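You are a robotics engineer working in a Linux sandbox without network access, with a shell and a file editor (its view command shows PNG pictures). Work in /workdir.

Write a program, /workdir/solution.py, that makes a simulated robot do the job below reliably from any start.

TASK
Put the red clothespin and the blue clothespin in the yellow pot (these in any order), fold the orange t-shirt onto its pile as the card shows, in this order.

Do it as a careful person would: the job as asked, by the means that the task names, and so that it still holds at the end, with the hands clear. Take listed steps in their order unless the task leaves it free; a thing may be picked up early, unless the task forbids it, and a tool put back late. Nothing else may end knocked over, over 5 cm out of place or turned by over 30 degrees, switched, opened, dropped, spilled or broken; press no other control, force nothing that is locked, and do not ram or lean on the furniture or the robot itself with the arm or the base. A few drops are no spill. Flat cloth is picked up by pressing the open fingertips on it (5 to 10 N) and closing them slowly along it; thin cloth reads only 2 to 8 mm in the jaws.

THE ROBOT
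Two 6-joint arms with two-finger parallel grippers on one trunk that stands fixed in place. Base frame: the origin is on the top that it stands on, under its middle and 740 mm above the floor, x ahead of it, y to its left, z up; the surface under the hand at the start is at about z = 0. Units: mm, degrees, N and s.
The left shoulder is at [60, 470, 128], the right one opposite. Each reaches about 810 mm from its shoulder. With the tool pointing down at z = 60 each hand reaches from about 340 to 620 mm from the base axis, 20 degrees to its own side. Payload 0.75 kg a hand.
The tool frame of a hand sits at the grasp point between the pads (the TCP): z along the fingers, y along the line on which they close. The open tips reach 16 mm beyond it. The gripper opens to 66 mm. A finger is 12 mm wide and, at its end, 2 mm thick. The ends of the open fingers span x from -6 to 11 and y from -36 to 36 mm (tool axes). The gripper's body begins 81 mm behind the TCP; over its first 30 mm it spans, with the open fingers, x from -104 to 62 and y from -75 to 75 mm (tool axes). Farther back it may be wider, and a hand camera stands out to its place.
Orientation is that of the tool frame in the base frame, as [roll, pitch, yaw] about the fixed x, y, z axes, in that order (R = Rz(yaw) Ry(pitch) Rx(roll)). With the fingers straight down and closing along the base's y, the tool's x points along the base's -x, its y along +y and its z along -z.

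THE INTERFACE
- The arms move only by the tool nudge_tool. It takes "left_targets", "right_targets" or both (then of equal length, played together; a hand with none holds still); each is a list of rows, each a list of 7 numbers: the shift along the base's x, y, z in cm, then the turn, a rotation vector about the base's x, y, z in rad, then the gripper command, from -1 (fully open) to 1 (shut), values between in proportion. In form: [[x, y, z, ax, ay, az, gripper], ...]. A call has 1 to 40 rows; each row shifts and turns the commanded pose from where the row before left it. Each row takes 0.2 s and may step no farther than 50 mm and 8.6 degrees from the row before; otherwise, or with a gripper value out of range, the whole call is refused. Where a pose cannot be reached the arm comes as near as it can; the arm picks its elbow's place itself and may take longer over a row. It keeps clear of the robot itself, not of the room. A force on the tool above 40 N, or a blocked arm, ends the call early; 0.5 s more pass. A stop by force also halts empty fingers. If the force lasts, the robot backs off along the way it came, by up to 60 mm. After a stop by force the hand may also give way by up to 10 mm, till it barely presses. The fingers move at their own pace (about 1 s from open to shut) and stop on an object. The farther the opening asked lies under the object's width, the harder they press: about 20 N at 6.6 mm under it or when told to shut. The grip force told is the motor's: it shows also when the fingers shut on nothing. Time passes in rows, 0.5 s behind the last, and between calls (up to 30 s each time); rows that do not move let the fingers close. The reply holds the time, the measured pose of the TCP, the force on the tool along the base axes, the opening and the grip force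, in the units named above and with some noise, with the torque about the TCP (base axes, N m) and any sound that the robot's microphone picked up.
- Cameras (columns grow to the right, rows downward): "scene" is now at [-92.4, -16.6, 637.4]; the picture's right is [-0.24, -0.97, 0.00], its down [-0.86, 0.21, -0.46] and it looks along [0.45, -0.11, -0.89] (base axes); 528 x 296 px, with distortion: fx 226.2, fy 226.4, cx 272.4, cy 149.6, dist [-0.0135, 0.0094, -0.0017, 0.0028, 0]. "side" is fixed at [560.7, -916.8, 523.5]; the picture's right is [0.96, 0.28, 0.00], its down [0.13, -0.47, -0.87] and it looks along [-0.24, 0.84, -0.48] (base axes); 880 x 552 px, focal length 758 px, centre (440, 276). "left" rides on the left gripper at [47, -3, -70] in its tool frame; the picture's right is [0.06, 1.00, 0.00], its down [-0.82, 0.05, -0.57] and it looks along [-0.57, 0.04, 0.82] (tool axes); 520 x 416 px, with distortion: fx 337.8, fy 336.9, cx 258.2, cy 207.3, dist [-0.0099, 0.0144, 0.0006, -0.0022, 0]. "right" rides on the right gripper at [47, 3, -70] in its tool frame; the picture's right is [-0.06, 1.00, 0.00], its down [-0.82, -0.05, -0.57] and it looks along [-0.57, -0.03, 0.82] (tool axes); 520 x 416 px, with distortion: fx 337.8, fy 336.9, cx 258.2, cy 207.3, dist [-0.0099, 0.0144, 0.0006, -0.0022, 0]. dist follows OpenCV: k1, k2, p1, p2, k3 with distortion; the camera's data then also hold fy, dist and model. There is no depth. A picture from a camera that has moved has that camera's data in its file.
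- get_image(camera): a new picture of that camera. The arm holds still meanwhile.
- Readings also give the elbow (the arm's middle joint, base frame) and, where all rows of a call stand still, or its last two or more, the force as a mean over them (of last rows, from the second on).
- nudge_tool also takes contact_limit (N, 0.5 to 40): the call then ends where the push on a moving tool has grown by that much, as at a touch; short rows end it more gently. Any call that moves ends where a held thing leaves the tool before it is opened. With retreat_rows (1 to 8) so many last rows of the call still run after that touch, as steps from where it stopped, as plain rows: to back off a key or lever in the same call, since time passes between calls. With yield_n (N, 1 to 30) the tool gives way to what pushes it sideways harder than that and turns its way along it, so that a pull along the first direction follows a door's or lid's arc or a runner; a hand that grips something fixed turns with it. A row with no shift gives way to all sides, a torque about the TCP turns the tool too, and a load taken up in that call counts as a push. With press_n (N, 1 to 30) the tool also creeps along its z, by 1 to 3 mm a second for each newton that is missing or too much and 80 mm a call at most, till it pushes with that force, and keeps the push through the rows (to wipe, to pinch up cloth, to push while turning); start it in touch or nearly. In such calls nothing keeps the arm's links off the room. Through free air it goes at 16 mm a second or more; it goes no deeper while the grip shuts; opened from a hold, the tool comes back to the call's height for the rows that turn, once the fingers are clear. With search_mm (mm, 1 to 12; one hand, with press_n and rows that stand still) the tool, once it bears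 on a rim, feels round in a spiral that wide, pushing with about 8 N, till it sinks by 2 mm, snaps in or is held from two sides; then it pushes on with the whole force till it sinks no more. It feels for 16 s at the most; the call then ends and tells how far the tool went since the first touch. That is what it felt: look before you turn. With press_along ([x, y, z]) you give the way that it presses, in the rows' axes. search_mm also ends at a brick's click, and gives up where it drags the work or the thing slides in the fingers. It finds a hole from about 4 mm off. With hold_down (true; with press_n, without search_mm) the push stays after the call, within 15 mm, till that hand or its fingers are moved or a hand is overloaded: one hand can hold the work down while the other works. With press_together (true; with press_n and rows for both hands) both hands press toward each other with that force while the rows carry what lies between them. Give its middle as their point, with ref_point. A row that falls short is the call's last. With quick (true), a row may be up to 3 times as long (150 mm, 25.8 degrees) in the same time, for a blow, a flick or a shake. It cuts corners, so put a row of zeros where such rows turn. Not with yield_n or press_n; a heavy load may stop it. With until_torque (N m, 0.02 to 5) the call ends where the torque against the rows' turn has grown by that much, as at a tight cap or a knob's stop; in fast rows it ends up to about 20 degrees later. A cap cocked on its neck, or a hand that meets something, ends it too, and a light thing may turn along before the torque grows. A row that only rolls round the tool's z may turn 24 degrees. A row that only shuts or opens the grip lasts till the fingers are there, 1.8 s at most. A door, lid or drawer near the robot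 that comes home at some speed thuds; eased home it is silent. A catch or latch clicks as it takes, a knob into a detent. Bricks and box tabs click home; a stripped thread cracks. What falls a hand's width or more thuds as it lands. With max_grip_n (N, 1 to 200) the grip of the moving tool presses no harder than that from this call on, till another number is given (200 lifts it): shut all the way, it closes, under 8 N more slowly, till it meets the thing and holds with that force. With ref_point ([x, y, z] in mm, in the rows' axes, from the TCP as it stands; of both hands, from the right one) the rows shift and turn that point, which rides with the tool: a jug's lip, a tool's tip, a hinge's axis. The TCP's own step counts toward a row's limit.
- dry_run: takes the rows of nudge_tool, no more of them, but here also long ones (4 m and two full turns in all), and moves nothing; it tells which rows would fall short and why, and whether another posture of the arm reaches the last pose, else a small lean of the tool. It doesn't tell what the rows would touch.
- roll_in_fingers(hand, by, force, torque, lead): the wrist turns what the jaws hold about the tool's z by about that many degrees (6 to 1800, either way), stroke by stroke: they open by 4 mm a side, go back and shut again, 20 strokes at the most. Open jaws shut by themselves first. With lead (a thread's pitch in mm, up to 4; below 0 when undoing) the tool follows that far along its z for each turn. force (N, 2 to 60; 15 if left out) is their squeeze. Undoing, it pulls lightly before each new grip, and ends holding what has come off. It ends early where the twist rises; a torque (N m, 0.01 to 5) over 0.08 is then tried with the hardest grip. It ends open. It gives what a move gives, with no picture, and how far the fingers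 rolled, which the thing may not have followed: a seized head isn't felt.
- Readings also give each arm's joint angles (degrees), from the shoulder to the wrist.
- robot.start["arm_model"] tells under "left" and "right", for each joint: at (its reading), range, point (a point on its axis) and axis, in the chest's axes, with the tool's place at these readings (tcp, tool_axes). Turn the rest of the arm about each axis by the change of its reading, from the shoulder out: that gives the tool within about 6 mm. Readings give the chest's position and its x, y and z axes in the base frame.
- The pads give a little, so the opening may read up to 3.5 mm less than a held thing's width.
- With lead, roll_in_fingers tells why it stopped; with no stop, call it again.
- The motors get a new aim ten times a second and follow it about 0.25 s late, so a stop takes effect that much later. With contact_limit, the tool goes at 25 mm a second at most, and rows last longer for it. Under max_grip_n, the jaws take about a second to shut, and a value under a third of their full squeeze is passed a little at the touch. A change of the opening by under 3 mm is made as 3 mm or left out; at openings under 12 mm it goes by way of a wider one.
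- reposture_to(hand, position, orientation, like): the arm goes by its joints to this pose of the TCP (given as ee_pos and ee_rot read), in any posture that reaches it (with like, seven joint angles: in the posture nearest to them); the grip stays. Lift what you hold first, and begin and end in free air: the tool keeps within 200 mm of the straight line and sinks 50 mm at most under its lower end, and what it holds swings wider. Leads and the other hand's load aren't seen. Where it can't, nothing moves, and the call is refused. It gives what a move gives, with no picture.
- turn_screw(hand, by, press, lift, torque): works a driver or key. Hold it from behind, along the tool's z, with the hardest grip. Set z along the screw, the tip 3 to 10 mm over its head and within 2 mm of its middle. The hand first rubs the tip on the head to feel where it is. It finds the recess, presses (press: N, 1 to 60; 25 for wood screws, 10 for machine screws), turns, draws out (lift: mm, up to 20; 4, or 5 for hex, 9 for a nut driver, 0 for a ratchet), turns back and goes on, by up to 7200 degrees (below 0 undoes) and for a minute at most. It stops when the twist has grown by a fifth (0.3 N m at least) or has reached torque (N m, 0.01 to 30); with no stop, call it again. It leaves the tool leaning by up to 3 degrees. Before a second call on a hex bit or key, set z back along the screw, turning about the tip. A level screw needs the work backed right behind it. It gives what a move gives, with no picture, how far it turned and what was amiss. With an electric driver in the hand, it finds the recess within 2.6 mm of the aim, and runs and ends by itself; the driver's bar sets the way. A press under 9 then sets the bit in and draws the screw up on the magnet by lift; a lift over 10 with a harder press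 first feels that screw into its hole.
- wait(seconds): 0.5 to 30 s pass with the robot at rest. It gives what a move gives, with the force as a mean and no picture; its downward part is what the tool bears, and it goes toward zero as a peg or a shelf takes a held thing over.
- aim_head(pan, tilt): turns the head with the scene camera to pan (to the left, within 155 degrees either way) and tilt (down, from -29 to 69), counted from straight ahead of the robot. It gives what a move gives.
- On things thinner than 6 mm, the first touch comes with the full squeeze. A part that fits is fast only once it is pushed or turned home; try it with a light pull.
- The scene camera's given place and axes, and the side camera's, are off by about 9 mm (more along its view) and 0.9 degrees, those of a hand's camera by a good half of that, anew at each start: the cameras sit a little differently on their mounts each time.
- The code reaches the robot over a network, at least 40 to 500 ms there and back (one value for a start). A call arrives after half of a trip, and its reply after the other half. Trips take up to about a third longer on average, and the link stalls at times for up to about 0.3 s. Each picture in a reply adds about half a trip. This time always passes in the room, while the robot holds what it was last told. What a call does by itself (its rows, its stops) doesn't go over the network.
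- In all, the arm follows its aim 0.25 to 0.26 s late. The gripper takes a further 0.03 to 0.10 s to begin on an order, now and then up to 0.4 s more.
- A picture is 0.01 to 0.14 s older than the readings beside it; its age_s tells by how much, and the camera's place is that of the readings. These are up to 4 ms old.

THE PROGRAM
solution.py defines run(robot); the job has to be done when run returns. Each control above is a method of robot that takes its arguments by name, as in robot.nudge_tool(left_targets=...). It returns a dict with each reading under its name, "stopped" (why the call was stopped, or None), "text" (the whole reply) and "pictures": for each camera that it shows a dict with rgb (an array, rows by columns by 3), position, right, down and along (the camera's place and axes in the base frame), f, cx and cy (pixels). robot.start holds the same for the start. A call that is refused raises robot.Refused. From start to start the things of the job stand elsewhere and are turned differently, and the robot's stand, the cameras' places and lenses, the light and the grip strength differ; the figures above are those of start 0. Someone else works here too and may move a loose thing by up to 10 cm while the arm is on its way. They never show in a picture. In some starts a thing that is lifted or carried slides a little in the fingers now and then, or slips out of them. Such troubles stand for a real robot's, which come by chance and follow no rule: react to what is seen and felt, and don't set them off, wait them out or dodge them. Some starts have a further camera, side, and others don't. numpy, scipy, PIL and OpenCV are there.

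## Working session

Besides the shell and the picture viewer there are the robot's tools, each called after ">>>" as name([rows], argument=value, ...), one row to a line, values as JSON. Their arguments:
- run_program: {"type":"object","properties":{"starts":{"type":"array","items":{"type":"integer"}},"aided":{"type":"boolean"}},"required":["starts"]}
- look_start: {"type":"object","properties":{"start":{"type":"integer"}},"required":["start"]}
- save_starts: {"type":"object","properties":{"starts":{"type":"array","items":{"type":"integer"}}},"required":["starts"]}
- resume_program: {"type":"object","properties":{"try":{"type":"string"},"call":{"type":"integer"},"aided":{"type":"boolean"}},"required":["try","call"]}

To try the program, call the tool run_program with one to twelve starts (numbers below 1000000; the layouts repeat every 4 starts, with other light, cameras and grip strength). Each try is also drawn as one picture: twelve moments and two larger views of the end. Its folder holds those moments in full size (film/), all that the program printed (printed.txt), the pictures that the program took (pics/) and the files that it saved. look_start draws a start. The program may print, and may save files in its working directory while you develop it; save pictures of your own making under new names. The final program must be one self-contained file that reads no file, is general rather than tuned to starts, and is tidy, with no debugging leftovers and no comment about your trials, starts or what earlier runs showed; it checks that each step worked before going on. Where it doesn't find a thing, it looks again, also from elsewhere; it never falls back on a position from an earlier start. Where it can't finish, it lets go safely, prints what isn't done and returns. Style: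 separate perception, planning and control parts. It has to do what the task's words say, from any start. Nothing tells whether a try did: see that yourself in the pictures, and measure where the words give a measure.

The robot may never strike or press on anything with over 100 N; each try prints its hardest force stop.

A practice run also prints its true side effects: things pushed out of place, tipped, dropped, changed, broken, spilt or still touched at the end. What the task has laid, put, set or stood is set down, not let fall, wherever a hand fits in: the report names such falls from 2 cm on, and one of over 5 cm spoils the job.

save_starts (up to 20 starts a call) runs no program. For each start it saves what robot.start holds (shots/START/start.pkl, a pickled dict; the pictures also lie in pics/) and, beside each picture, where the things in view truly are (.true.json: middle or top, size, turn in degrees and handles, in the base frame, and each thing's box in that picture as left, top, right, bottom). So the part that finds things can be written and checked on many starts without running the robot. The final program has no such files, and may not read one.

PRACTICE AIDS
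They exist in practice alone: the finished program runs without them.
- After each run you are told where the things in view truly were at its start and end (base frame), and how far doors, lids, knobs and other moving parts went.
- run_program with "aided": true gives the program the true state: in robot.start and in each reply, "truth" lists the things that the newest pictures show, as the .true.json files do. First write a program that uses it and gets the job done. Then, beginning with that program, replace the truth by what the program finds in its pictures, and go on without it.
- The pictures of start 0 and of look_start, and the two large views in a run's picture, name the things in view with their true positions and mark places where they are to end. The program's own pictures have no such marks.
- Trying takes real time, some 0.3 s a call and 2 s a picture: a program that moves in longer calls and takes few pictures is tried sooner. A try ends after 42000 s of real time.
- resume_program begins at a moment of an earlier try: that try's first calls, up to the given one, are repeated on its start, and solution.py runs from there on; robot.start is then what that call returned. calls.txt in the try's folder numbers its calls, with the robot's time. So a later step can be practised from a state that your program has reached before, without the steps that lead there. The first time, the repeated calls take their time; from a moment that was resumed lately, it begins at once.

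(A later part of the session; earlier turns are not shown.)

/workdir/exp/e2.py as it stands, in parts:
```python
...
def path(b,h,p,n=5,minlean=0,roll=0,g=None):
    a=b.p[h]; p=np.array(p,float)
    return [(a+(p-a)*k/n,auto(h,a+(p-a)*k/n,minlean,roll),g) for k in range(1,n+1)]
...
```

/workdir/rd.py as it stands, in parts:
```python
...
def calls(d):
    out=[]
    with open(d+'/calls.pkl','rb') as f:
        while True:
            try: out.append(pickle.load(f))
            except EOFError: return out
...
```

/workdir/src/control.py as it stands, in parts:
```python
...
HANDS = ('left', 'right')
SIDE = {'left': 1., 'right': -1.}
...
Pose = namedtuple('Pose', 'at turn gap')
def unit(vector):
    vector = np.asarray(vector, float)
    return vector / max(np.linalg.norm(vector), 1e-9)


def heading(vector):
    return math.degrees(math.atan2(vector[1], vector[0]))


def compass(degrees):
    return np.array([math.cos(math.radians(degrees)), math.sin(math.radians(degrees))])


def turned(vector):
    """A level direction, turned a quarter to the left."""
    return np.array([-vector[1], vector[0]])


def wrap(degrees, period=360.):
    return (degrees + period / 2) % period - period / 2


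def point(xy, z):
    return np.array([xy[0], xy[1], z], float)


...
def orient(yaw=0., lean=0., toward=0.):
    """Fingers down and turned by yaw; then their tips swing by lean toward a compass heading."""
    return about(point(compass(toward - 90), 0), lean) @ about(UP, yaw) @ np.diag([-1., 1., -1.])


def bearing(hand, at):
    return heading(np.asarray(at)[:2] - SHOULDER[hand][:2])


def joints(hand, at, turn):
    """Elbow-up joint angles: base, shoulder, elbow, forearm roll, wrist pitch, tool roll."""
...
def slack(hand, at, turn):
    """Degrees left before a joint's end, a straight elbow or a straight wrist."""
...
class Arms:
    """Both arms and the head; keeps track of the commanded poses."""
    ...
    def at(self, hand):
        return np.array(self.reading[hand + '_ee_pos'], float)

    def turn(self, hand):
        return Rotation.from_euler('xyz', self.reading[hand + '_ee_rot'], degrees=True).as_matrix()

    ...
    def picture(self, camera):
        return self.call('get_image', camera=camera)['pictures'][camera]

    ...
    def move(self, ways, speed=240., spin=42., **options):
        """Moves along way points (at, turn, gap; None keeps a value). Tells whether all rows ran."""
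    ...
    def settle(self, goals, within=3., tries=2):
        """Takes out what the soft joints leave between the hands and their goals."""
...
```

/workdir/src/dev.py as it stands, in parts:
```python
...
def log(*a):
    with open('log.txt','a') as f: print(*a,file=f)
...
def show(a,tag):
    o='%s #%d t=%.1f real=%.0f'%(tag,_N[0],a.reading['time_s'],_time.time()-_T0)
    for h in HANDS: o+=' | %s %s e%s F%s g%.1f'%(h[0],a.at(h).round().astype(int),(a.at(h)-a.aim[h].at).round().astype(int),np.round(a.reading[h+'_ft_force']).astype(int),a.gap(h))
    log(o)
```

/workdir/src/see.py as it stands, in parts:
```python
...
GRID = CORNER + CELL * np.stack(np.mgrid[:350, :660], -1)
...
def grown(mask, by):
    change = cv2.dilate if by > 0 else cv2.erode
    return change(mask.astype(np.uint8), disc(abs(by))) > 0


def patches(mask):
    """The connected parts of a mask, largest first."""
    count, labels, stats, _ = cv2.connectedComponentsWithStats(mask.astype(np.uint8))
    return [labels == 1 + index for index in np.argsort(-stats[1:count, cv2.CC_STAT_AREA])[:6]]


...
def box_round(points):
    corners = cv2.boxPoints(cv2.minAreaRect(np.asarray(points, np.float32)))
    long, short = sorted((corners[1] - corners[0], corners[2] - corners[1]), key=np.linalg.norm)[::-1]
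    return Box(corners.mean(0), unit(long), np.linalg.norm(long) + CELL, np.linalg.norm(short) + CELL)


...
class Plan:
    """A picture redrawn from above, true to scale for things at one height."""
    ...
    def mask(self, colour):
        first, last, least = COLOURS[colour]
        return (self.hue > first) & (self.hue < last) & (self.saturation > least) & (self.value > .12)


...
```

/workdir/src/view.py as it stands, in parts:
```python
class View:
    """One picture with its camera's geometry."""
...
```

```bash
cd /workdir; cat src/control.py src/view.py
```

```text
import math
from collections import namedtuple

import cv2
import numpy as np
from scipy.optimize import least_squares
from scipy.spatial.transform import Rotation

HANDS = ('left', 'right')
SIDE = {'left': 1., 'right': -1.}
OTHER = {'left': 'right', 'right': 'left'}
SHOULDER = {hand: np.array([60., 470. * SIDE[hand], 128.]) for hand in HANDS}
UPPER_ARM, FOREARM, WRIST_TO_TCP = 306., 300., 200.
TIP = 16.           # the fingertips lie this far beyond the TCP
OPENING = 66.
ROW_TIME = 0.2
UP = np.array([0., 0., 1.])

Pose = namedtuple('Pose', 'at turn gap')


def unit(vector):
    vector = np.asarray(vector, float)
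    return vector / max(np.linalg.norm(vector), 1e-9)


def heading(vector):
    return math.degrees(math.atan2(vector[1], vector[0]))


def compass(degrees):
    return np.array([math.cos(math.radians(degrees)), math.sin(math.radians(degrees))])


def turned(vector):
    """A level direction, turned a quarter to the left."""
    return np.array([-vector[1], vector[0]])


def wrap(degrees, period=360.):
    return (degrees + period / 2) % period - period / 2


def point(xy, z):
    return np.array([xy[0], xy[1], z], float)


def about(axis, degrees):
    return Rotation.from_rotvec(unit(axis) * math.radians(degrees)).as_matrix()


def orient(yaw=0., lean=0., toward=0.):
    """Fingers down and turned by yaw; then their tips swing by lean toward a compass heading."""
    return about(point(compass(toward - 90), 0), lean) @ about(UP, yaw) @ np.diag([-1., 1., -1.])


def bearing(hand, at):
    return heading(np.asarray(at)[:2] - SHOULDER[hand][:2])


def joints(hand, at, turn):
    """Elbow-up joint angles: base, shoulder, elbow, forearm roll, wrist pitch, tool roll."""
    wrist = at - WRIST_TO_TCP * turn[:, 2] - SHOULDER[hand]
    span = np.linalg.norm(wrist)
    if not 150 < span < UPPER_ARM + FOREARM - 4:
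        return None
    line = math.atan2(math.hypot(*wrist[:2]), wrist[2])
    upper = line - math.acos((UPPER_ARM ** 2 + span ** 2 - FOREARM ** 2) / (2 * UPPER_ARM * span))
    fore = line + math.acos((FOREARM ** 2 + span ** 2 - UPPER_ARM ** 2) / (2 * FOREARM * span))
    base = heading(wrist)
    along = point(compass(base) * math.sin(fore), math.cos(fore))
    across = point(compass(base + 90), 0)
    tool = turn[:, 2]
    pitch_axis = unit(np.cross(along, tool))
    shoulder = math.degrees(upper) - 11.3
    return np.array([base, shoulder, math.degrees(fore) - shoulder,
                     heading((tool @ np.cross(across, along), -tool @ across)),
                     math.degrees(math.acos(np.clip(along @ tool, -1, 1))),
                     heading((pitch_axis @ turn[:, 1], -pitch_axis @ turn[:, 0]))])


def slack(hand, at, turn):
    """Degrees left before a joint's end, a straight elbow or a straight wrist."""
    angles = joints(hand, np.asarray(at, float), turn)
    if angles is None:
        return -90.
    _, shoulder, elbow, roll, pitch, spin = angles
    return min(70 - shoulder, shoulder + 100, elbow - 34, 170 - elbow, 160 - abs(roll),
               pitch - 14, 125 - pitch, 172 - abs(spin))


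def upright(hand, at, yaw=0., lean=0., toward=None):
    """The most upright turn of the tool, leaning no less than asked, that reaches a point."""
    toward = bearing(hand, at) if toward is None else toward
    turns = [orient(yaw, tilt, toward) for tilt in np.arange(lean, 120., 2.)]
    for turn in turns:
        if slack(hand, at, turn) > 5:
            return turn
    return max(turns, key=lambda turn: slack(hand, at, turn))


class Trouble(Exception):
    """A step that did not work."""


class Arms:
    """Both arms and the head; keeps track of the commanded poses."""

    def __init__(self, robot):
        self.robot = robot
        self.reading = robot.start
        self.head = tuple(robot.start['head pan, tilt'])
        self.aim = {}
        for hand in HANDS:
            self.aim[hand] = Pose(self.at(hand), self.turn(hand), OPENING if self.gap(hand) > 55 else 0.)

    def at(self, hand):
        return np.array(self.reading[hand + '_ee_pos'], float)

    def turn(self, hand):
        return Rotation.from_euler('xyz', self.reading[hand + '_ee_rot'], degrees=True).as_matrix()

    def gap(self, hand):
        return self.reading[hand + '_finger_gap']

    def call(self, name, **arguments):
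        reply = getattr(self.robot, name)(**arguments)
        if 'left_ee_pos' in reply:
            self.reading = reply
        return reply

    def picture(self, camera):
        return self.call('get_image', camera=camera)['pictures'][camera]

    def face(self, pan, tilt):
        if max(abs(pan - self.head[0]), abs(tilt - self.head[1])) > 1:
            self.call('aim_head', pan=float(pan), tilt=float(tilt))
            self.head = (pan, tilt)

    def sample(self, ways, speed, spin):
        """Cuts way points into poses one row apart; the hands reach their way points together."""
        last = {hand: self.aim[hand] for hand in ways}
        poses = {hand: [] for hand in ways}
        for index in range(max(map(len, ways.values()))):
            legs, rows = {}, 1
            for hand, way in ways.items():
                goal = way[index] if index < len(way) else (None,) * 3
                goal = Pose(*(old if new is None else new for old, new in zip(last[hand], goal)))
                shift = np.asarray(goal.at, float) - last[hand].at
                twist = Rotation.from_matrix(goal.turn @ last[hand].turn.T).as_rotvec()
                legs[hand] = shift, twist, goal.gap
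                rows = max(rows, math.ceil(np.linalg.norm(shift) / (speed * ROW_TIME) - 1e-3),
                           math.ceil(math.degrees(np.linalg.norm(twist)) / (spin * ROW_TIME) - 1e-3))
            for hand, (shift, twist, gap) in legs.items():
                start = last[hand]
                for part in np.arange(1, rows + 1) / rows:
                    turn = Rotation.from_rotvec(twist * part).as_matrix() @ start.turn
                    poses[hand].append(Pose(start.at + shift * part, turn, gap))
                last[hand] = poses[hand][-1]
        return poses

    def move(self, ways, speed=240., spin=42., **options):
        """Moves along way points (at, turn, gap; None keeps a value). Tells whether all rows ran."""
        if speed > 245 or spin > 42.5:
            options['quick'] = True
        poses = self.sample(ways, speed, spin)
        for first in range(0, len(next(iter(poses.values()))), 40):
            if not self.play({hand: track[first:first + 40] for hand, track in poses.items()}, options):
                return False
        return True

    def settle(self, goals, within=3., tries=2):
        """Takes out what the soft joints leave between the hands and their goals."""
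        for _ in range(tries):
            misses = {hand: np.asarray(goal) - self.at(hand) for hand, goal in goals.items()}
            ways = {hand: [(self.aim[hand].at + np.clip(miss, -20, 20), None, None)]
                    for hand, miss in misses.items() if np.abs(miss).max() > within}
            if not ways or not self.move(ways):
                return

    def play(self, poses, options):
        targets = {}
        for hand, track in poses.items():
            targets[hand + '_targets'] = [
                [*((new.at - old.at) / 10).tolist(),
                 *Rotation.from_matrix(new.turn @ old.turn.T).as_rotvec().tolist(),
                 float(np.clip(1 - 2 * new.gap / OPENING, -1, 1))]
                for old, new in zip([self.aim[hand]] + track, track)]
        reply = self.call('nudge_tool', **targets, **options)
        whole = not reply['stopped'] and 'out of reach' not in reply['text']
        for hand, track in poses.items():
            self.aim[hand] = track[-1]
            if not whole or 'press_n' in options:
                self.aim[hand] = Pose(self.at(hand), self.turn(hand), track[-1].gap)
        return whole


class View:
    """One picture with its camera's geometry."""

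    def __init__(self, picture, shift=(0., 0., 0.), twist=np.eye(3)):
        self.rgb = np.asarray(picture['rgb'])
        self.eye = np.asarray(picture['position'], float) + shift
        self.axes = twist @ np.column_stack([picture[name] for name in ('right', 'down', 'along')])
        self.lens = np.array([[picture['f'], 0, picture['cx']],
                              [0, picture.get('fy', picture['f']), picture['cy']], [0, 0, 1.]])
        self.dist = np.asarray(picture.get('dist', np.zeros(5)), float)

    def pixels(self, points):
        local = (np.asarray(points, float) - self.eye) @ self.axes
        x, y = np.moveaxis(np.clip(local[..., :2] / np.maximum(local[..., 2:], 1e-3), -2.5, 2.5), -1, 0)
        k1, k2, p1, p2, k3 = self.dist
        r2 = x * x + y * y
        radial = 1 + r2 * (k1 + r2 * (k2 + r2 * k3))
        bent = np.stack([x * radial + 2 * p1 * x * y + p2 * (r2 + 2 * x * x),
                         y * radial + p1 * (r2 + 2 * y * y) + 2 * p2 * x * y], -1)
        return bent * np.diag(self.lens)[:2] + self.lens[:2, 2]

    def rays(self, pixels):
        flat = cv2.undistortPoints(np.asarray(pixels, float).reshape(-1, 1, 2), self.lens, self.dist)[:, 0]
        return np.column_stack([flat, np.ones(len(flat))]) @ self.axes.T

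    def ground(self, pixels, z):
        """Where the rays of these pixels meet the height z."""
        rays = self.rays(pixels)
        return (self.eye + rays * ((z - self.eye[2]) / np.minimum(rays[:, 2:], -1e-3)))[:, :2]

    def sample(self, image, points):
        where = self.pixels(points).astype(np.float32)
        return cv2.remap(image, where.reshape(-1, where.shape[-2], 2), None, cv2.INTER_LINEAR)
```

```bash
cd /workdir; cat src/see.py src/dev.py exp/h8.py exp/e8.py
```

```text
CELL = 2.
CORNER = np.array([-80., -660.])
GRID = CORNER + CELL * np.stack(np.mgrid[:350, :660], -1)
COLOURS = {'orange': (11, 35, .36), 'yellow': (37, 68, .4), 'red': (-20, 10, .36),
           'blue': (195, 245, .32), 'green': (80, 175, .09)}    # hue from, hue to, least saturation

Box = namedtuple('Box', 'middle axis length width')


def disc(radius):
    size = 2 * int(round(radius / CELL)) + 1
    return cv2.getStructuringElement(cv2.MORPH_ELLIPSE, (size, size))


def grown(mask, by):
    change = cv2.dilate if by > 0 else cv2.erode
    return change(mask.astype(np.uint8), disc(abs(by))) > 0


def patches(mask):
    """The connected parts of a mask, largest first."""
    count, labels, stats, _ = cv2.connectedComponentsWithStats(mask.astype(np.uint8))
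    return [labels == 1 + index for index in np.argsort(-stats[1:count, cv2.CC_STAT_AREA])[:6]]


def area(mask):
    return mask.sum() * CELL ** 2


def box_round(points):
    corners = cv2.boxPoints(cv2.minAreaRect(np.asarray(points, np.float32)))
    long, short = sorted((corners[1] - corners[0], corners[2] - corners[1]), key=np.linalg.norm)[::-1]
    return Box(corners.mean(0), unit(long), np.linalg.norm(long) + CELL, np.linalg.norm(short) + CELL)


def table_white(view):
    """The colour of the bare top, by which a picture's cast is taken out."""
    colours = view.sample(view.rgb, np.insert(GRID[70:240:2, 80:-80:2], 2, 0, -1)).reshape(-1, 3).astype(float)
    pale = colours[(np.ptp(colours, axis=1) < .3 * colours.max(1)) & (colours.min(1) > 60)]
    if len(pale) < 50:
        return np.full(3, 200.)
    return np.median(pale[pale.sum(1) >= np.median(pale.sum(1))], 0)


class Plan:
    """A picture redrawn from above, true to scale for things at one height."""

    def __init__(self, view, z, white=None):
        self.view = view
        white = table_white(view) if white is None else white
        self.rgb = view.sample((view.rgb / white).astype(np.float32), np.insert(GRID, 2, z, -1))
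        hue, self.saturation, self.value = cv2.split(cv2.cvtColor(self.rgb, cv2.COLOR_RGB2HSV))
        self.hue = wrap(hue - 120) + 120

    def mask(self, colour):
        first, last, least = COLOURS[colour]
        return (self.hue > first) & (self.hue < last) & (self.saturation > least) & (self.value > .12)


def front_edge(plan):
    """How far ahead the top ends."""
    bare = (plan.saturation < .09) & (plan.value > .6)
    share = bare[:, abs(GRID[0, :, 1]) < 280].mean(1)
    rows = np.flatnonzero(GRID[:, 0, 0] > 380)[:-5]
    return float(GRID[rows[np.argmax([share[row - 5:row].mean() - share[row:row + 5].mean() for row in rows])], 0, 0])


def find_pin(plan, colour, within):
    mask = plan.mask(colour) & within
    for patch in patches(grown(mask, 4)):
        if 350 < area(patch & mask) < 3200:
            points = GRID[patch & mask]
            axis = np.linalg.eigh(np.cov(points.T))[1][:, 1]
            along, across = ((points - points.mean(0)) @ way for way in (axis, turned(axis)))
            if 45 < np.ptp(along) < 110 and np.ptp(across) < 42:
                middle = points.mean(0) + axis * (along.min() + along.max()) / 2
                return Box(middle, axis, np.ptp(along), np.ptp(across))
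    return None


def find_pot(plan, within):
    """The rim's outline; the plan is to be drawn at the rim's height."""
    for patch in patches(grown(grown(plan.mask('yellow') & within, 4), -4)):
        if area(patch) > 4000:
            return box_round(GRID[patch])
    return None


def find_fingertips(view, white, at, turn):
    """The pixel of the shut fingers' point, which stands dark against the top."""
    tip, root = view.pixels([at + TIP * turn[:, 2], at - 20 * turn[:, 2]])
    way = unit(tip - root)
    scale = np.linalg.norm(at - view.eye) / view.lens[0, 0]
    along, across = np.mgrid[-70:60, -60:61] / scale
    pixels = (tip + along[..., None] * way + across[..., None] * turned(way)).astype(np.float32)
    light = cv2.remap((view.rgb / white).max(2).astype(np.float32), pixels, None, cv2.INTER_CUBIC)
    dark = light < .42
    count, labels = cv2.connectedComponents(dark.astype(np.uint8))
    if count < 2 or not dark[:10].any():
        return None
    finger = labels == np.bincount(labels[:10][dark[:10]]).argmax()
    last = np.flatnonzero(finger.any(1))[-1]
    widths = finger.sum(1)
    if not 25 < last < 125 or widths[last - 8] > 26:
        return None
    columns = np.nonzero(finger[last - 6:last + 1])[1]
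    return pixels[last, int(round(columns.mean()))]


def fit_camera(picture, tips, pixels):
    """The shift and turn of the scene camera that put the fingertips where they were seen."""
    def camera(change):
        return change[:3], Rotation.from_rotvec(change[3:] / 1000).as_matrix()

    def misses(change):
        seen = (View(picture, *camera(change)).pixels(tips) - pixels).ravel()
        return np.r_[seen / np.sqrt(1 + np.abs(seen) / 2) / 1.2, change[:3] / 8, change[3:] / 14]

    change = least_squares(misses, np.zeros(6), x_scale=10).x
    return camera(change)

# ---- development logging
import time as _time, pickle as _pickle, os as _os
_T0=_time.time(); _N=[0]; TRUTH={}; LIMIT=[6000]
def log(*a):
    with open('log.txt','a') as f: print(*a,file=f)
_call=Arms.call
def _logged(self,name,**kw):
    if _time.time()-_T0>LIMIT[0]: raise TimeoutError
    r=_call(self,name,**kw); _N[0]+=1
    with open('calls.pkl','ab') as f: _pickle.dump((_N[0],_time.time()-_T0,name,kw,{k:v for k,v in r.items() if k!='pictures'},{h:tuple(p) for h,p in self.aim.items()}),f)
    for t in r.get('truth') or []: TRUTH[t['name']]=t
    if r.get('stopped') or 'out of reach' in r['text']: log('  !! #%d'%_N[0],r.get('stopped'),[(k[:5],v) for k,v in r.items() if 'reach' in k])
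    return r
Arms.call=_logged
def show(a,tag):
    o='%s #%d t=%.1f real=%.0f'%(tag,_N[0],a.reading['time_s'],_time.time()-_T0)
    for h in HANDS: o+=' | %s %s e%s F%s g%.1f'%(h[0],a.at(h).round().astype(int),(a.at(h)-a.aim[h].at).round().astype(int),np.round(a.reading[h+'_ft_force']).astype(int),a.gap(h))
    log(o)

SH=np.array([(140,0),(-140,0),(-229,343),(229,343),(0,446)],float)
def look(a,*cams):
    for c in cams: a.picture(c)
    t=TRUTH['orange t-shirt']; K=np.array(t['own_corners']+[t['neck']],float); log('   truth',K.astype(int).tolist(),t['lies_open'],t['top_z']); return K
def level(h,lean=85):
    t=-90*SIDE[h]; return orient(t,lean,t)
def park(h): return (np.array([200,400*SIDE[h],300]),orient(-40*SIDE[h]),66)
def up(h,p,g=None,yaw=None,lean=0,toward=None): return (np.array(p,float),upright(h,np.array(p,float),-90*SIDE[h] if yaw is None else yaw,lean,toward),g)
def free(a,hands=HANDS):
    a.move({h:[(None,None,30),(a.aim[h].at-a.aim[h].turn[:,2]*70,None,None),park(h)] for h in hands},spin=60); show(a,'free')
    return look(a,'scene','side')
def survey(a):
    for h in HANDS:
        a.move({h:[up(h,(230,SIDE[h]*190,330),66)]},speed=400); a.picture(h)
        a.move({h:[park(h)]},speed=400)
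def run(robot):
    try: go(robot)
    except TimeoutError: log('timeout')
    except robot.Refused as e: log('refused',e)

O=np.array([242.,-187]); VV=unit([-.155,.988]); UU=-turned(VV)
def P(u,v): return O+UU*u+VV*v
def tool(h,p,close,lean=0,toward=0,tilt=None):
    b=bearing(h,p); yaw=b+wrap(heading(close)+90-b,180)
    for t in np.arange(0,70,2.):
        T=orient(yaw,lean,toward)
        if t:
            f=compass(yaw); T=about(point(compass(yaw-90),0),t)@T if abs(wrap(yaw-b))<50 else about(point(compass(b-90),0),t)@T
        if slack(h,p,T)>5: break
    return T
def pinch(a,spots,f=7,z0=34,pics=True):
    a.move({h:[(point(p,z),tool(h,point(p,20),c,*l),g) for z in (130,z0+30,z0)] for h,(p,c,g,l) in spots.items()},spin=60)
    a.settle({h:point(s[0],z0) for h,s in spots.items()},3,1); show(a,'over')
    a.move({h:[(None,None,s[2])]*5 for h,s in spots.items()},press_n=f,press_along=[0,0,-1]); show(a,'pressed')
    for h in spots: a.picture(h)
    a.move({h:[(None,None,s[2]*(1-j/4)) for j in range(1,5)] for h,s in spots.items()},press_n=f,press_along=[0,0,-1]); show(a,'pinched')
    for h in spots: a.picture(h)
def arc(a,ends,closes,lean,top=.8,z1=32,own={}):
    ways={}
    for h,e in ends.items():
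        p=a.at(h)[:2]; d=e-p; r=np.linalg.norm(d)/2; ways[h]=[]
        for t in np.radians(np.arange(30,181,30)):
            q=point(p+d*(1-math.cos(t))/2,z1+r*top*math.sin(t)); ways[h].append((q,tool(h,q,closes[h],*own.get(h,(lean*t/math.pi,heading(-d)))),None))
    a.move({h:w[:3] for h,w in ways.items()},speed=140); look(a,'side')
    a.move({h:w[3:] for h,w in ways.items()},speed=140); show(a,'folded'); look(a,'scene','side',*ends)
    n=point(unit(d),0)
    a.move({h:[(None,None,16),(a.aim[h].at+[0,0,14]+n*18,None,None),(a.aim[h].at+[0,0,110]+n*25,None,None),park(h)] for h in ends},spin=60)
    return look(a,'scene','side')
def go(robot):
    a=Arms(robot); no=(0,0)
    pinch(a,{'left':(P(-108,335),UU,36,no),'right':(P(-142,18),UU,44,no)})
    arc(a,{'left':P(7,335),'right':P(-19,18)},{h:UU for h in HANDS},30)
    pinch(a,{'left':(P(200,325),VV,36,no),'right':(P(143,28),VV,40,no)})
    arc(a,{'left':P(-11,325),'right':P(46,28)},{h:VV for h in HANDS},30); survey(a)
    own={'left':(8,heading(-UU)),'right':(8,heading(UU))}
    pinch(a,{'left':(P(82,20),UU,50,own['left']),'right':(P(-82,20),UU,50,own['right'])},z0=38)
    arc(a,{'left':P(80,372),'right':P(-80,372)},{h:UU for h in HANDS},0,.6,42,own); survey(a)
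    a.move({'left':[(None,)*3]})
```

```bash
cd /workdir; cat runs/011_start9/calls.txt | cut -c1-150; cat runs/011_start9/log.txt; ls runs/011_start9 runs/011_start9/pics; cat sheet.py rd.py mont.py; nproc; free -g
```

```text
1 1.5 s aim_head
2 1.6 s get_image
3 10.8 s nudge_tool
4 14.1 s nudge_tool
5 14.2 s get_image
6 14.5 s get_image
7 15.9 s nudge_tool
8 16.0 s get_image
9 16.2 s get_image
10 19.0 s nudge_tool
11 23.3 s nudge_tool
12 23.4 s get_image
13 23.6 s get_image
14 25.0 s nudge_tool
15 25.1 s get_image
16 25.4 s get_image
17 32.3 s nudge_tool
18 35.2 s nudge_tool
19 36.4 s aim_head
20 39.6 s nudge_tool
21 39.8 s get_image
22 40.0 s get_image
23 44.4 s nudge_tool
24 45.7 s aim_head
25 45.9 s get_image
26 46.1 s get_image
27 49.6 s nudge_tool
28 49.8 s get_image
29 50.0 s get_image
30 52.0 s nudge_tool
31 52.1 s get_image
32 54.0 s nudge_tool
33 55.9 s nudge_tool
34 56.1 s get_image
35 58.0 s nudge_tool
36 60.9 s nudge_tool
37 61.7 s nudge_tool
38 63.4 s nudge_tool
39 63.5 s get_image
40 63.8 s get_image
41 70.8 s nudge_tool
42 70.9 s get_image
43 71.1 s get_image
44 73.0 s nudge_tool
45 73.2 s get_image
46 75.0 s nudge_tool
47 75.2 s get_image
48 75.4 s get_image
49 75.6 s get_image
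50 75.8 s get_image
51 79.2 s nudge_tool
52 79.3 s get_image
53 79.5 s get_image
54 82.5 s nudge_tool
55 83.5 s nudge_tool
56 85.2 s nudge_tool
57 85.3 s get_image
58 85.5 s get_image
59 88.5 s nudge_tool
60 88.6 s get_image
61 88.8 s get_image
62 90.9 s nudge_tool
63 91.1 s get_image
64 93.0 s nudge_tool
65 93.2 s get_image
66 93.4 s get_image
67 93.6 s get_image
68 93.8 s get_image
69 101.8 s nudge_tool
70 101.9 s get_image
71 102.2 s get_image
72 104.1 s nudge_tool
73 104.2 s get_image
74 106.2 s nudge_tool
75 108.0 s nudge_tool
76 108.3 s get_image
77 110.2 s nudge_tool
78 114.4 s nudge_tool
79 115.3 s nudge_tool
80 117.0 s nudge_tool
81 117.1 s get_image
82 117.3 s get_image
83 120.8 s nudge_tool
84 121.0 s get_image
85 121.2 s get_image
86 124.0 s nudge_tool
87 124.1 s get_image
88 126.8 s nudge_tool
89 127.0 s get_image
90 127.2 s get_image
91 127.5 s get_image
92 127.7 s get_image
93 133.9 s nudge_tool
94 134.0 s get_image
95 134.2 s get_image
96 135.8 s nudge_tool
97 136.0 s get_image
98 137.9 s nudge_tool
99 140.4 s nudge_tool
100 140.5 s get_image
101 142.4 s nudge_tool
102 143.3 s nudge_tool
over #2 t=61.7 real=259 | l [ 82 132  30] e[ 2 10 -2] F[0 5 1] g35.5 | r [  98 -194   35] e[-1 -3  1] F[1 0 4] g44.0
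pressed #3 t=63.4 real=283 | l [ 82 126  23] e[0 0 0] F[ 1  0 12] g35.5 | r [  98 -194   21] e[0 0 0] F[0 1 2] g44.0
pinched #6 t=70.8 real=416 | l [ 80 125  22] e[0 0 0] F[-1  2 10] g2.2 | r [  99 -192   18] e[0 0 0] F[ 2 -1 11] g3.0
   truth [[149, -209, 58], [392, -160, 5], [430, 174, 10], [145, 151, 46], [175, 227, 2]] 0.81 70.0
folded #11 t=75.0 real=497 | l [193 151  27] e[-4  6 -5] F[-5  5  6] g2.2 | r [ 216 -177   27] e[-4 -5 -5] F[-5 -5  2] g3.0
   truth [[212, -196, 11], [392, -160, 5], [430, 174, 10], [197, 165, 7], [176, 227, 2]] 0.76 24.0
   truth [[225, -191, 9], [392, -160, 5], [430, 174, 10], [208, 165, 8], [181, 227, 2]] 0.75 21.0
over #20 t=83.5 real=620 | l [387 167  30] e[ 0  5 -8] F[-3  3  0] g35.5 | r [ 376 -141   28] e[ -2  -6 -12] F[-4 -5  0] g40.0
pressed #21 t=85.2 real=659 | l [389 164  20] e[0 0 0] F[2 0 6] g35.5 | r [ 379 -137   19] e[0 0 0] F[0 0 3] g40.0
pinched #24 t=88.5 real=714 | l [390 163  20] e[0 0 0] F[ 2 -2 10] g3.3 | r [ 379 -135   17] e[0 0 0] F[-2 -3  9] g3.3
   truth [[226, -191, 9], [344, -156, 31], [320, 157, 105], [210, 164, 9], [185, 226, 2]] 0.55 112.0
folded #29 t=93.0 real=799 | l [183 133  31] e[ 2  0 -1] F[ 1 -3  4] g3.3 | r [ 282 -150   29] e[-1  2 -3] F[1 1 5] g3.3
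   truth [[225, -192, 9], [309, -161, 10], [214, 141, 41], [209, 163, 11], [185, 225, 2]] 0.44 48.0
   truth [[214, -192, 8], [302, -159, 7], [210, 149, 39], [202, 165, 10], [178, 227, 2]] 0.45 42.0
over #44 t=115.3 real=1058 | l [ 319 -152   33] e[ -1   5 -19] F[-8 17 -1] g50.0 | r [ 157 -183   34] e[ 2 -5 -8] F[ 1 -4 -1] g50.0
pressed #45 t=117.0 real=1073 | l [ 321 -155   26] e[0 0 0] F[ 2 -3  3] g50.0 | r [ 158 -180   23] e[0 0 0] F[2 0 3] g50.0
pinched #48 t=120.8 real=1113 | l [ 318 -160   24] e[0 0 0] F[ 3 -6 10] g0.0 | r [ 159 -178   19] e[0 0 0] F[ 1 -1 11] g3.3
   truth [[142, -38, 90], [174, -138, 4], [211, 148, 39], [202, 164, 9], [178, 227, 2]] 0.35 140.0
folded #53 t=126.8 real=1184 | l [262 194  39] e[-1  2 -3] F[ 0 -1  4] g0.0 | r [108 164  35] e[ 3 -4 -7] F[ 0 -3  4] g3.3
   truth [[113, 133, 18], [102, -23, 5], [205, 168, 42], [208, 183, 9], [201, 248, 2]] 0.27 58.0
  !! #58 None [('right', 'row 3 (row 3: joint 2 at its end (1 is at the shoulder); short by 19.0 mm and 0.0 degrees)')]
   truth [[109, 139, 40], [100, -25, 4], [208, 169, 41], [209, 183, 9], [201, 248, 2]] 0.28 57.0
runs/011_start9:
calls.pkl
calls.txt
film
film.png
log.txt
pics
printed.txt
solution.py

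runs/011_start9/pics:
050_left.json
050_left.png
051_right.json
051_right.png
054_left.json
054_left.png
055_right.json
055_right.png
057_side.json
057_side.png
059_scene.json
059_scene.png
060_side.json
060_side.png
061_left.json
061_left.png
062_right.json
062_right.png
064_scene.json
064_scene.png
065_side.json
065_side.png
070_left.json
070_left.png
071_right.json
071_right.png
073_left.json
073_left.png
074_right.json
074_right.png
077_side.json
077_side.png
079_scene.json
079_scene.png
080_side.json
080_side.png
081_left.json
081_left.png
082_right.json
082_right.png
085_scene.json
085_scene.png
086_side.json
086_side.png
088_left.json
088_left.png
092_right.json
092_right.png
098_left.json
098_left.png
099_right.json
099_right.png
102_left.json
102_left.png
103_right.json
103_right.png
105_side.json
105_side.png
107_scene.json
107_scene.png
108_side.json
108_side.png
109_left.json
109_left.png
110_right.json
110_right.png
113_scene.json
113_scene.png
114_side.json
114_side.png
116_left.json
116_left.png
119_right.json
119_right.png
# sheet.py run [first last]: side crops + rectified scene + hand pictures of a try
import sys; sys.path.insert(0,'.')
from rd import *
exec(open('src/control.py').read()+open('src/view.py').read())
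d='runs/'+sys.argv[1]; kinds=sys.argv[2].split(','); lo,hi=(int(x) for x in sys.argv[3:5]) if len(sys.argv)>4 else (0,9999); cols=int(sys.argv[5]) if len(sys.argv)>5 else 4
G=np.insert(np.stack(np.mgrid[530:0:-1.6,540:-260:-1.7],-1).astype(float),2,8,-1); ims=[];lab=[]
for f in sorted(glob.glob(d+'/pics/*.png')):
    n,k=os.path.basename(f)[:-4].split('_')
    if k not in kinds or not lo<=int(n)<=hi: continue
    v=View(pic(f))
    if k=='scene': im=v.sample(v.rgb,G)
    elif k=='side':
        c=v.pixels([250,110,60]); s=470/(760*v.lens[0,0]/np.linalg.norm(v.eye-[250,110,60])/1.25); im=cv2.warpAffine(v.rgb,np.array([[s,0,235-s*c[0]],[0,s,166-s*c[1]]]),(470,332),flags=cv2.INTER_CUBIC)
    else: im=v.rgb[:332,25:495]
    ims.append(im); lab.append(n+k[:2])
tile(ims,cols,'tmp/a.png',lab)
import pickle,json,glob,os,cv2,numpy as np
def calls(d):
    out=[]
    with open(d+'/calls.pkl','rb') as f:
        while True:
            try: out.append(pickle.load(f))
            except EOFError: return out
def pic(f):
    p=json.load(open(f[:-4]+'.json')); p={k:(np.array(v) if isinstance(v,list) else v) for k,v in p.items()}; p['rgb']=cv2.imread(f)[...,::-1].copy(); return p
def tile(ims,cols,out,labels=None):
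    ims=[np.ascontiguousarray(np.clip(i,0,255).astype(np.uint8)) for i in ims]; H=max(i.shape[0] for i in ims); W=max(i.shape[1] for i in ims)
    big=np.zeros((H*-(-len(ims)//cols),W*cols,3),np.uint8)
    for k,i in enumerate(ims):
        if i.ndim==2: i=np.dstack([i]*3)
        if labels: cv2.putText(i,str(labels[k]),(3,13),0,.45,(0,0,0),3); cv2.putText(i,str(labels[k]),(3,13),0,.45,(255,255,0),1)
        big[k//cols*H:k//cols*H+i.shape[0],k%cols*W:k%cols*W+i.shape[1]]=i
    cv2.imwrite(out,big[...,::-1])
import sys,glob,cv2,numpy as np,os
# mont.py out cols width files...
out,cols,w=sys.argv[1],int(sys.argv[2]),int(sys.argv[3])
ims=[]
for f in sys.argv[4:]:
    im=cv2.imread(f); h=int(im.shape[0]*w/im.shape[1]); im=cv2.resize(im,(w,h),interpolation=cv2.INTER_AREA if w<im.shape[1] else cv2.INTER_CUBIC)
    p=f.split('/'); lab=(p[1][:3]+p[1][9:]+' ' if p[0]=='runs' else '')+os.path.basename(f)[:-4]
    cv2.putText(im,lab,(3,13),0,0.45,(0,0,0),3);cv2.putText(im,lab,(3,13),0,0.45,(0,255,255),1); ims.append(im)
rows=[]
for i in range(0,len(ims),cols):
    r=ims[i:i+cols]; H=max(x.shape[0] for x in r)
    r=[np.vstack([x,np.zeros((H-x.shape[0],w,3),np.uint8)]) for x in r]+[np.zeros((H,w,3),np.uint8)]*(cols-len(r))
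    rows.append(np.hstack(r))
cv2.imwrite(out,np.vstack(rows))
2
               total        used        free      shared  buff/cache   available
Mem:               3           0           3           0           0           3
Swap:              0           0           0
```

View /workdir/start0/pics/000_scene.png

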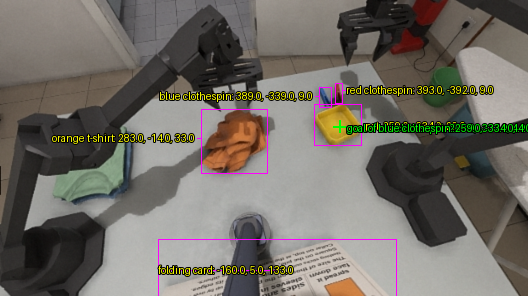

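```bash
cd /workdir; python3 sheet.py 011_start9 scene,side 55 115 4; python3 - <<'E'
import cv2
print(cv2.imread('/workdir/tmp/a.png').shape)
E
```

```text
(1328, 1884, 3)
```

View /workdir/tmp/a.png

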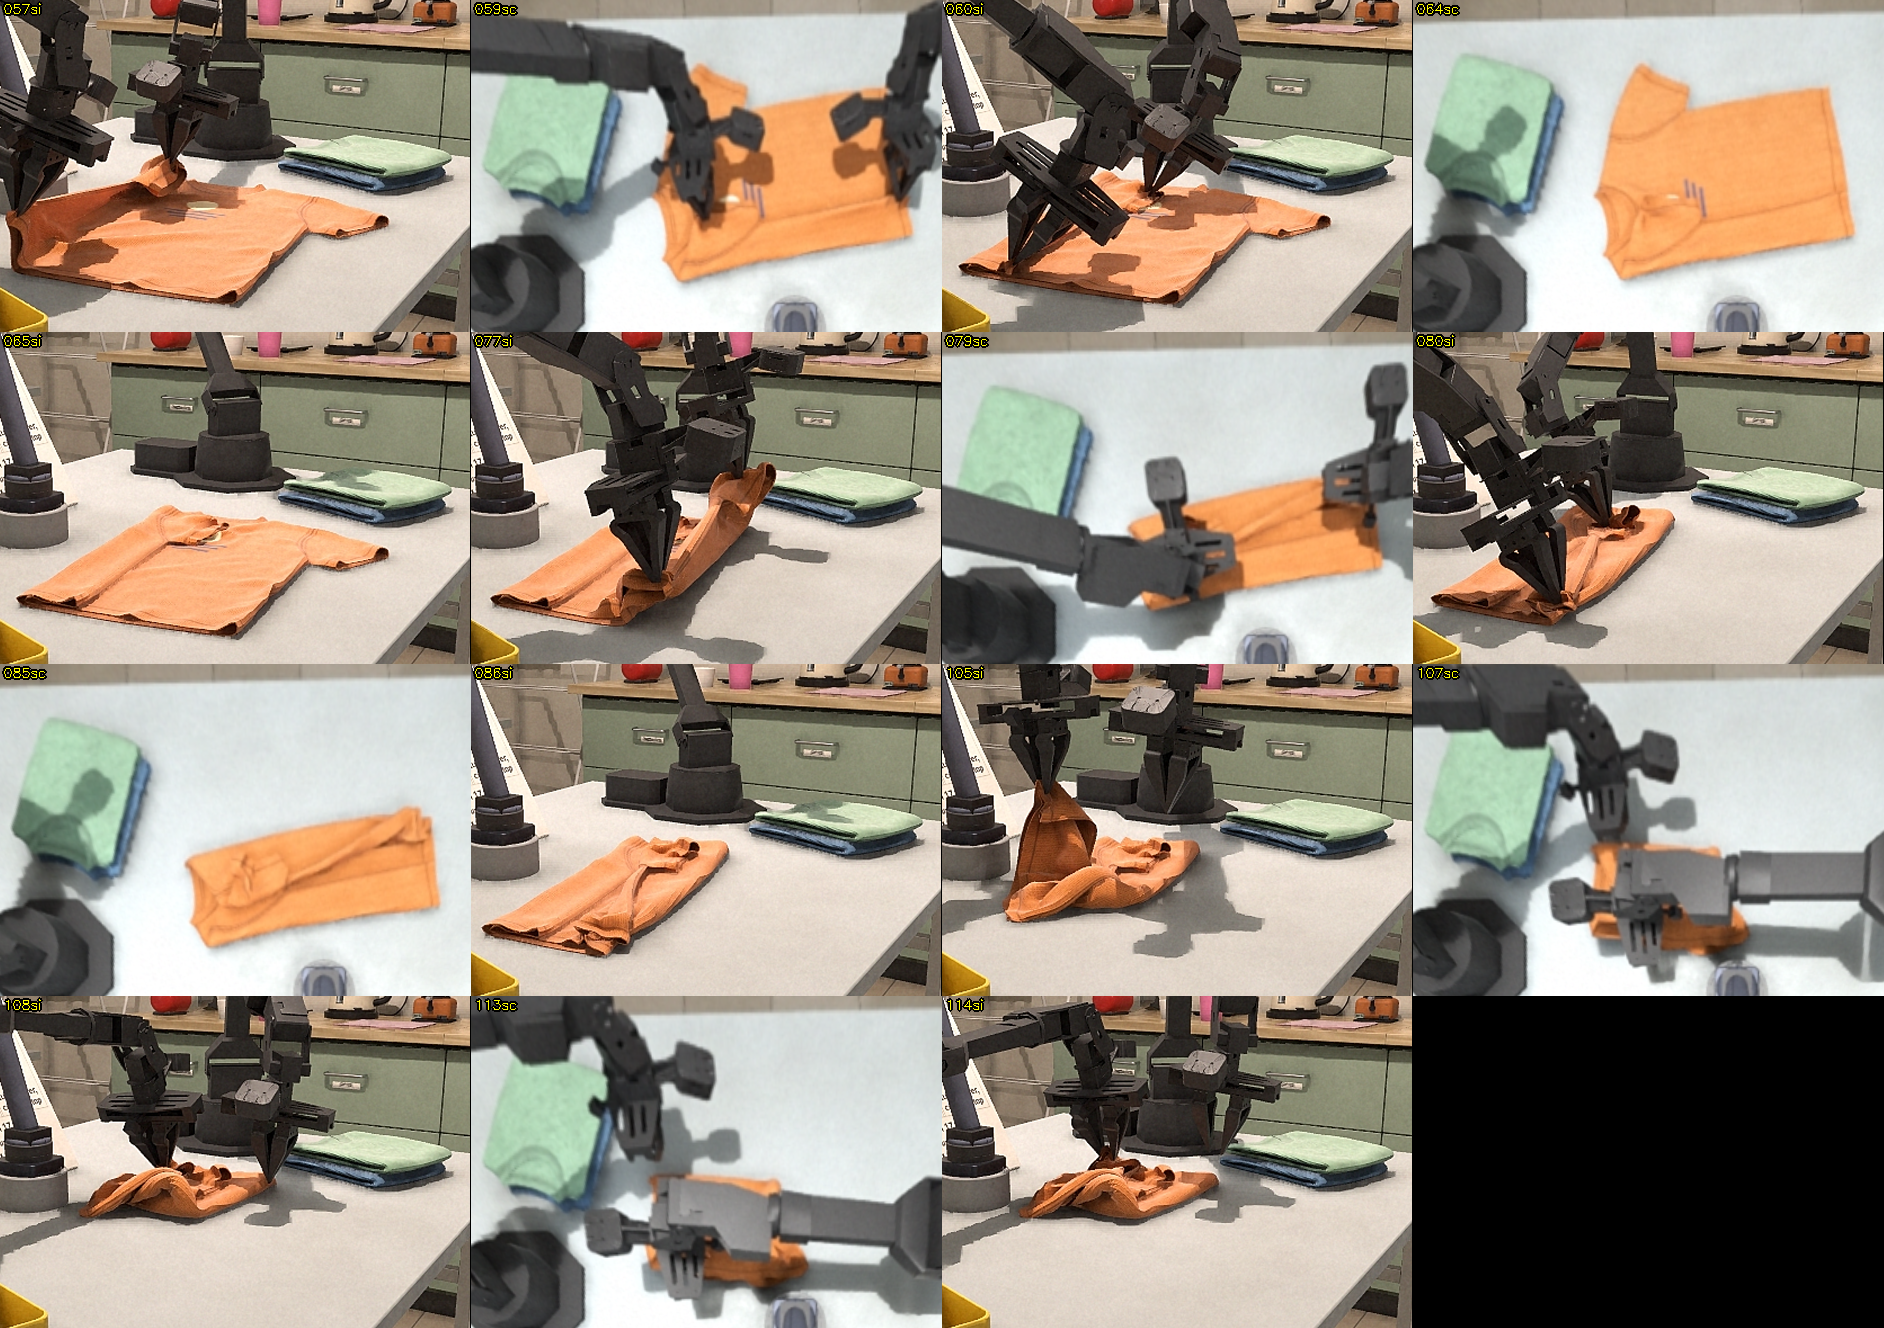

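```bash
cd /workdir
python3 - <<'E'
import sys; sys.path.insert(0,'.')
from rd import *
for c in calls('runs/011_start9')[12:19]: print(c[0],c[2],[ (t['name'],t.get('middle'),t.get('size'),t.get('turn')) for t in c[4].get('truth',[]) if 'shirt' in t['name']][:3])
c=calls('runs/011_start9')[16]; print([t for t in c[4]['truth'] if 'shirt' in t['name']])
E
```

```text
13 get_image [('orange t-shirt', None, None, None), ('folded blue t-shirt', None, [189.0, 229.0, 21.0], None), ('folded green t-shirt', None, [189.0, 229.0, 21.0], None)]
14 get_image [('orange t-shirt', None, None, None), ('folded blue t-shirt', None, [189.0, 229.0, 21.0], None), ('folded green t-shirt', None, [189.0, 229.0, 21.0], None)]
15 get_image [('orange t-shirt', None, None, None), ('folded blue t-shirt', None, [189.0, 229.0, 21.0], None), ('folded green t-shirt', None, [189.0, 229.0, 21.0], None)]
16 nudge_tool [('orange t-shirt', None, None, None), ('folded green t-shirt', None, [189.0, 229.0, 21.0], None), ('folded blue t-shirt', None, [189.0, 229.0, 21.0], None)]
17 get_image [('orange t-shirt', None, None, None), ('folded green t-shirt', None, [189.0, 229.0, 21.0], None), ('folded blue t-shirt', None, [189.0, 229.0, 21.0], None)]
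18 get_image [('orange t-shirt', None, None, None), ('folded green t-shirt', None, [189.0, 229.0, 21.0], None), ('folded blue t-shirt', None, [189.0, 229.0, 21.0], None)]
19 nudge_tool [('orange t-shirt', None, None, None), ('folded blue t-shirt', None, [189.0, 229.0, 21.0], None), ('folded green t-shirt', None, [189.0, 229.0, 21.0], None)]
[{'name': 'orange t-shirt', 'centre': [237.0, 40.0, 5.0], 'corners': [[392.0, -160.0, 5.0], [411.0, 188.0, 6.0], [89.0, 203.0, 5.0], [154.0, -203.0, 9.0]], 'top_z': 21.0, 'own_corners': [[225.0, -191.0, 9.0], [392.0, -160.0, 5.0], [430.0, 174.0, 10.0], [208.0, 165.0, 8.0]], 'lies_open': 0.75, 'neck': [181.0, 227.0, 2.0]}, {'name': 'folded green t-shirt', 'centre': [318.0, 414.0, 31.0], 'size': [189.0, 229.0, 21.0], 'yaw': 73.0, 'tilt': 0, 'foot_top_z': [21.0, 42.0]}, {'name': 'folded blue t-shirt', 'centre': [308.0, 412.0, 10.0], 'size': [189.0, 229.0, 21.0], 'yaw': 70.0, 'tilt': 0, 'foot_top_z': [-2.0, 22.0]}]
```

```bash
cd /workdir; cat > exp/h9.py <<'E'

def look(a,*cams):
    p=[a.picture(c) for c in cams]
    t=TRUTH['orange t-shirt']; log('   truth',np.array(t['own_corners']+[t['neck']]).astype(int).tolist(),'box',np.array(t['corners'])[:,:2].astype(int).tolist(),t['lies_open'],t['top_z'],{k:v for k,v in t.items() if k not in('name','centre','corners','top_z','own_corners','lies_open','neck')}); return p
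def park(h): return (np.array([190,420*SIDE[h],300]),orient(-40*SIDE[h]),66)
def run(robot):
    try: go(robot)
    except TimeoutError: log('timeout')
    except robot.Refused as e: log('refused',e)
O=np.array([242.,-187]); VV=unit([-.155,.988]); UU=-turned(VV)
def P(u,v): return O+UU*u+VV*v
def leaned(yaw,lean):
    return orient(yaw,np.linalg.norm(lean),heading(lean))
def tool(h,p,close,lean=(0,0),yaw=None):
    b=bearing(h,p); yaw=b+wrap(heading(close)+90-b,180) if yaw is None else yaw
    f=compass(yaw); way=f*np.sign(f@compass(b)) if abs(f@compass(b))>.64 else compass(b)
    Ts=[leaned(yaw,np.asarray(lean)+way*t) for t in np.arange(0,80,2.)]
    return next((T for T in Ts if slack(h,p,T)>5),max(Ts,key=lambda T:slack(h,p,T)))
def pinch(a,spots,f=7,z0=34,yaw={}):
    a.move({h:[(point(p,z),tool(h,point(p,max(z,20)),c,l,yaw.get(h)),g) for z in (130,z0+30,z0)] for h,(p,c,g,l) in spots.items()},spin=60)
    a.settle({h:point(s[0],z0) for h,s in spots.items()},3,1); show(a,'over')
    a.move({h:[(None,None,s[2])]*5 for h,s in spots.items()},press_n=f,press_along=[0,0,-1]); show(a,'pressed')
    for h in spots: a.picture(h)
    a.move({h:[(None,None,s[2]*(1-j/4)) for j in range(1,5)] for h,s in spots.items()},press_n=f,press_along=[0,0,-1]); show(a,'pinched')
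    for h in spots: a.picture(h)
def arc(a,ends,closes,lean,top=.8,z1=32,own={},yaw={},brush=18):
    ways={}
    for h,e in ends.items():
        p=a.at(h)[:2]; d=e-p; r=np.linalg.norm(d)/2; ways[h]=[]
        for t in np.radians(np.arange(30,181,30)):
            q=point(p+d*(1-math.cos(t))/2,26+(z1-26)*t/math.pi+r*top*math.sin(t)); ways[h].append((q,tool(h,q,closes[h],-unit(d)*lean*t/math.pi+own.get(h,0),yaw.get(h)),None))
    a.move({h:w[:3] for h,w in ways.items()},speed=140); look(a,'side')
    a.move({h:w[3:] for h,w in ways.items()},speed=140); show(a,'folded'); look(a,'side',*ends)
    n=point(unit(d),0)
    a.move({h:[(None,None,16),(a.aim[h].at+[0,0,14]+n*brush,None,None),(a.aim[h].at+[0,0,30]+n*brush-a.aim[h].turn[:,2]*90,None,None),park(h)] for h in ends},spin=60)
    return look(a,'scene','side')[0]
def outline(pic,z=8):
    m=patches(grown(grown(Plan(View(pic),z).mask('orange')&(GRID[...,0]>20),4),-4))[0]
    Q=GRID[m]; b=box_round(Q); log('   box',b.middle.round(),round(heading(b.axis)),round(b.length),round(b.width))
    U,V=(Q-O)@UU,(Q-O)@VV; log('   rows',[(v,round(U[abs(V-v)<3].min()),round(U[abs(V-v)<3].max())) for v in range(20,440,45) if (abs(V-v)<3).any()], 'v',V.min().round(),V.max().round())
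    return U,V
E
cat > exp/e9.py <<'E'
def go(robot):
    a=Arms(robot); no=np.zeros(2)
    a.aim={h:Pose(*park(h)) for h in HANDS}; 
    pinch(a,{'left':(P(226,304),UU,44,no),'right':(P(142,18),UU,44,no)})
    U,V=outline(arc(a,{'left':P(-5,304),'right':P(38,18)},{h:UU for h in HANDS},30,top=.7))
    e=abs(V-22)<8; lo,hi=U[e].min(),U[e].max(); v0=np.percentile(V,1)
    own={'left':-UU*8,'right':UU*8}
    pinch(a,{'left':(P(hi-12,v0+16),UU,50,own['left']),'right':(P(lo+12,v0+16),UU,50,own['right'])},z0=38)
    U,V=outline(arc(a,{'left':P(hi-14,385),'right':P(lo+14,385)},{h:UU for h in HANDS},0,.65,42,own),15)
    a.move({'left':[(None,)*3]})
E
sed -n 1,5p mk.sh; ./mk.sh src/control.py src/view.py src/see.py src/dev.py exp/h9.py exp/e9.py; python3 - <<'E'
exec(open('/workdir/solution.py').read())
for h,p,c,l in [('left',P(226,304),UU,(0,0)),('right',P(142,18),UU,(0,0)),('left',P(85,18),UU,-UU*8),('right',P(-85,18),UU,UU*8),('left',P(85,385),UU,-UU*8),('right',P(-85,385),UU,UU*8)]:
    for z in (30,130):
        T=tool(h,point(p,z),c,l); print(h,p.round(),z,T[:,2].round(2),T[:,1].round(2),joints(h,point(p,z),T).round())
E
```

```text
#!/bin/bash
cat "$@" > /workdir/solution.py; python3 -m py_compile /workdir/solution.py; date
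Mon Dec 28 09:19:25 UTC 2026
left [418. 148.] 30 [ 0.  0. -1.] [0.99 0.15 0.  ] [-42.  31.  83.   0.  66. -39.]
left [418. 148.] 130 [ 0.  0. -1.] [0.99 0.15 0.  ] [-42.  26.  72.   0.  82. -39.]
right [ 379. -147.] 30 [ 0.  0. -1.] [-0.99 -0.15  0.  ] [45. 27. 91.  0. 62. 54.]
right [ 379. -147.] 130 [ 0.  0. -1.] [-0.99 -0.15  0.  ] [45. 20. 81.  0. 79. 54.]
left [ 323. -156.] 30 [-0.04 -0.57 -0.82] [ 0.98  0.11 -0.13] [-62.  57.  43.  23.  52. -29.]
left [ 323. -156.] 130 [-0.03 -0.65 -0.76] [ 0.99  0.11 -0.13] [-62.  48.  42.  24.  56. -27.]
right [ 155. -182.] 30 [ 0.14  0.02 -0.99] [-0.98 -0.15 -0.14] [ 77.   1. 130.  10.  46.  15.]
right [ 155. -182.] 130 [ 0.14  0.02 -0.99] [-0.98 -0.15 -0.14] [ 77.  -9. 120.   8.  67.  19.]
left [266. 207.] 30 [-0.14 -0.02 -0.99] [ 0.98  0.15 -0.14] [-48.  10. 118.   8.  57. -38.]
left [266. 207.] 130 [-0.14 -0.02 -0.99] [ 0.98  0.15 -0.14] [-48.   1. 108.   7.  75. -35.]
right [ 98. 180.] 30 [ 0.08  0.36 -0.93] [-0.98 -0.13 -0.14] [88. 55. 41.  4. 62. 10.]
right [ 98. 180.] 130 [ 0.06  0.48 -0.87] [-0.98 -0.12 -0.13] [87. 45. 44.  2. 62. 11.]
```

```bash
cd /workdir; sed -i 's/return (np.array(\[190,420\*SIDE/return (np.array([200,400*SIDE/' exp/h9.py; ./mk.sh src/control.py src/view.py src/see.py src/dev.py exp/h9.py exp/e9.py
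```

```text
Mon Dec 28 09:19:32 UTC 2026
```

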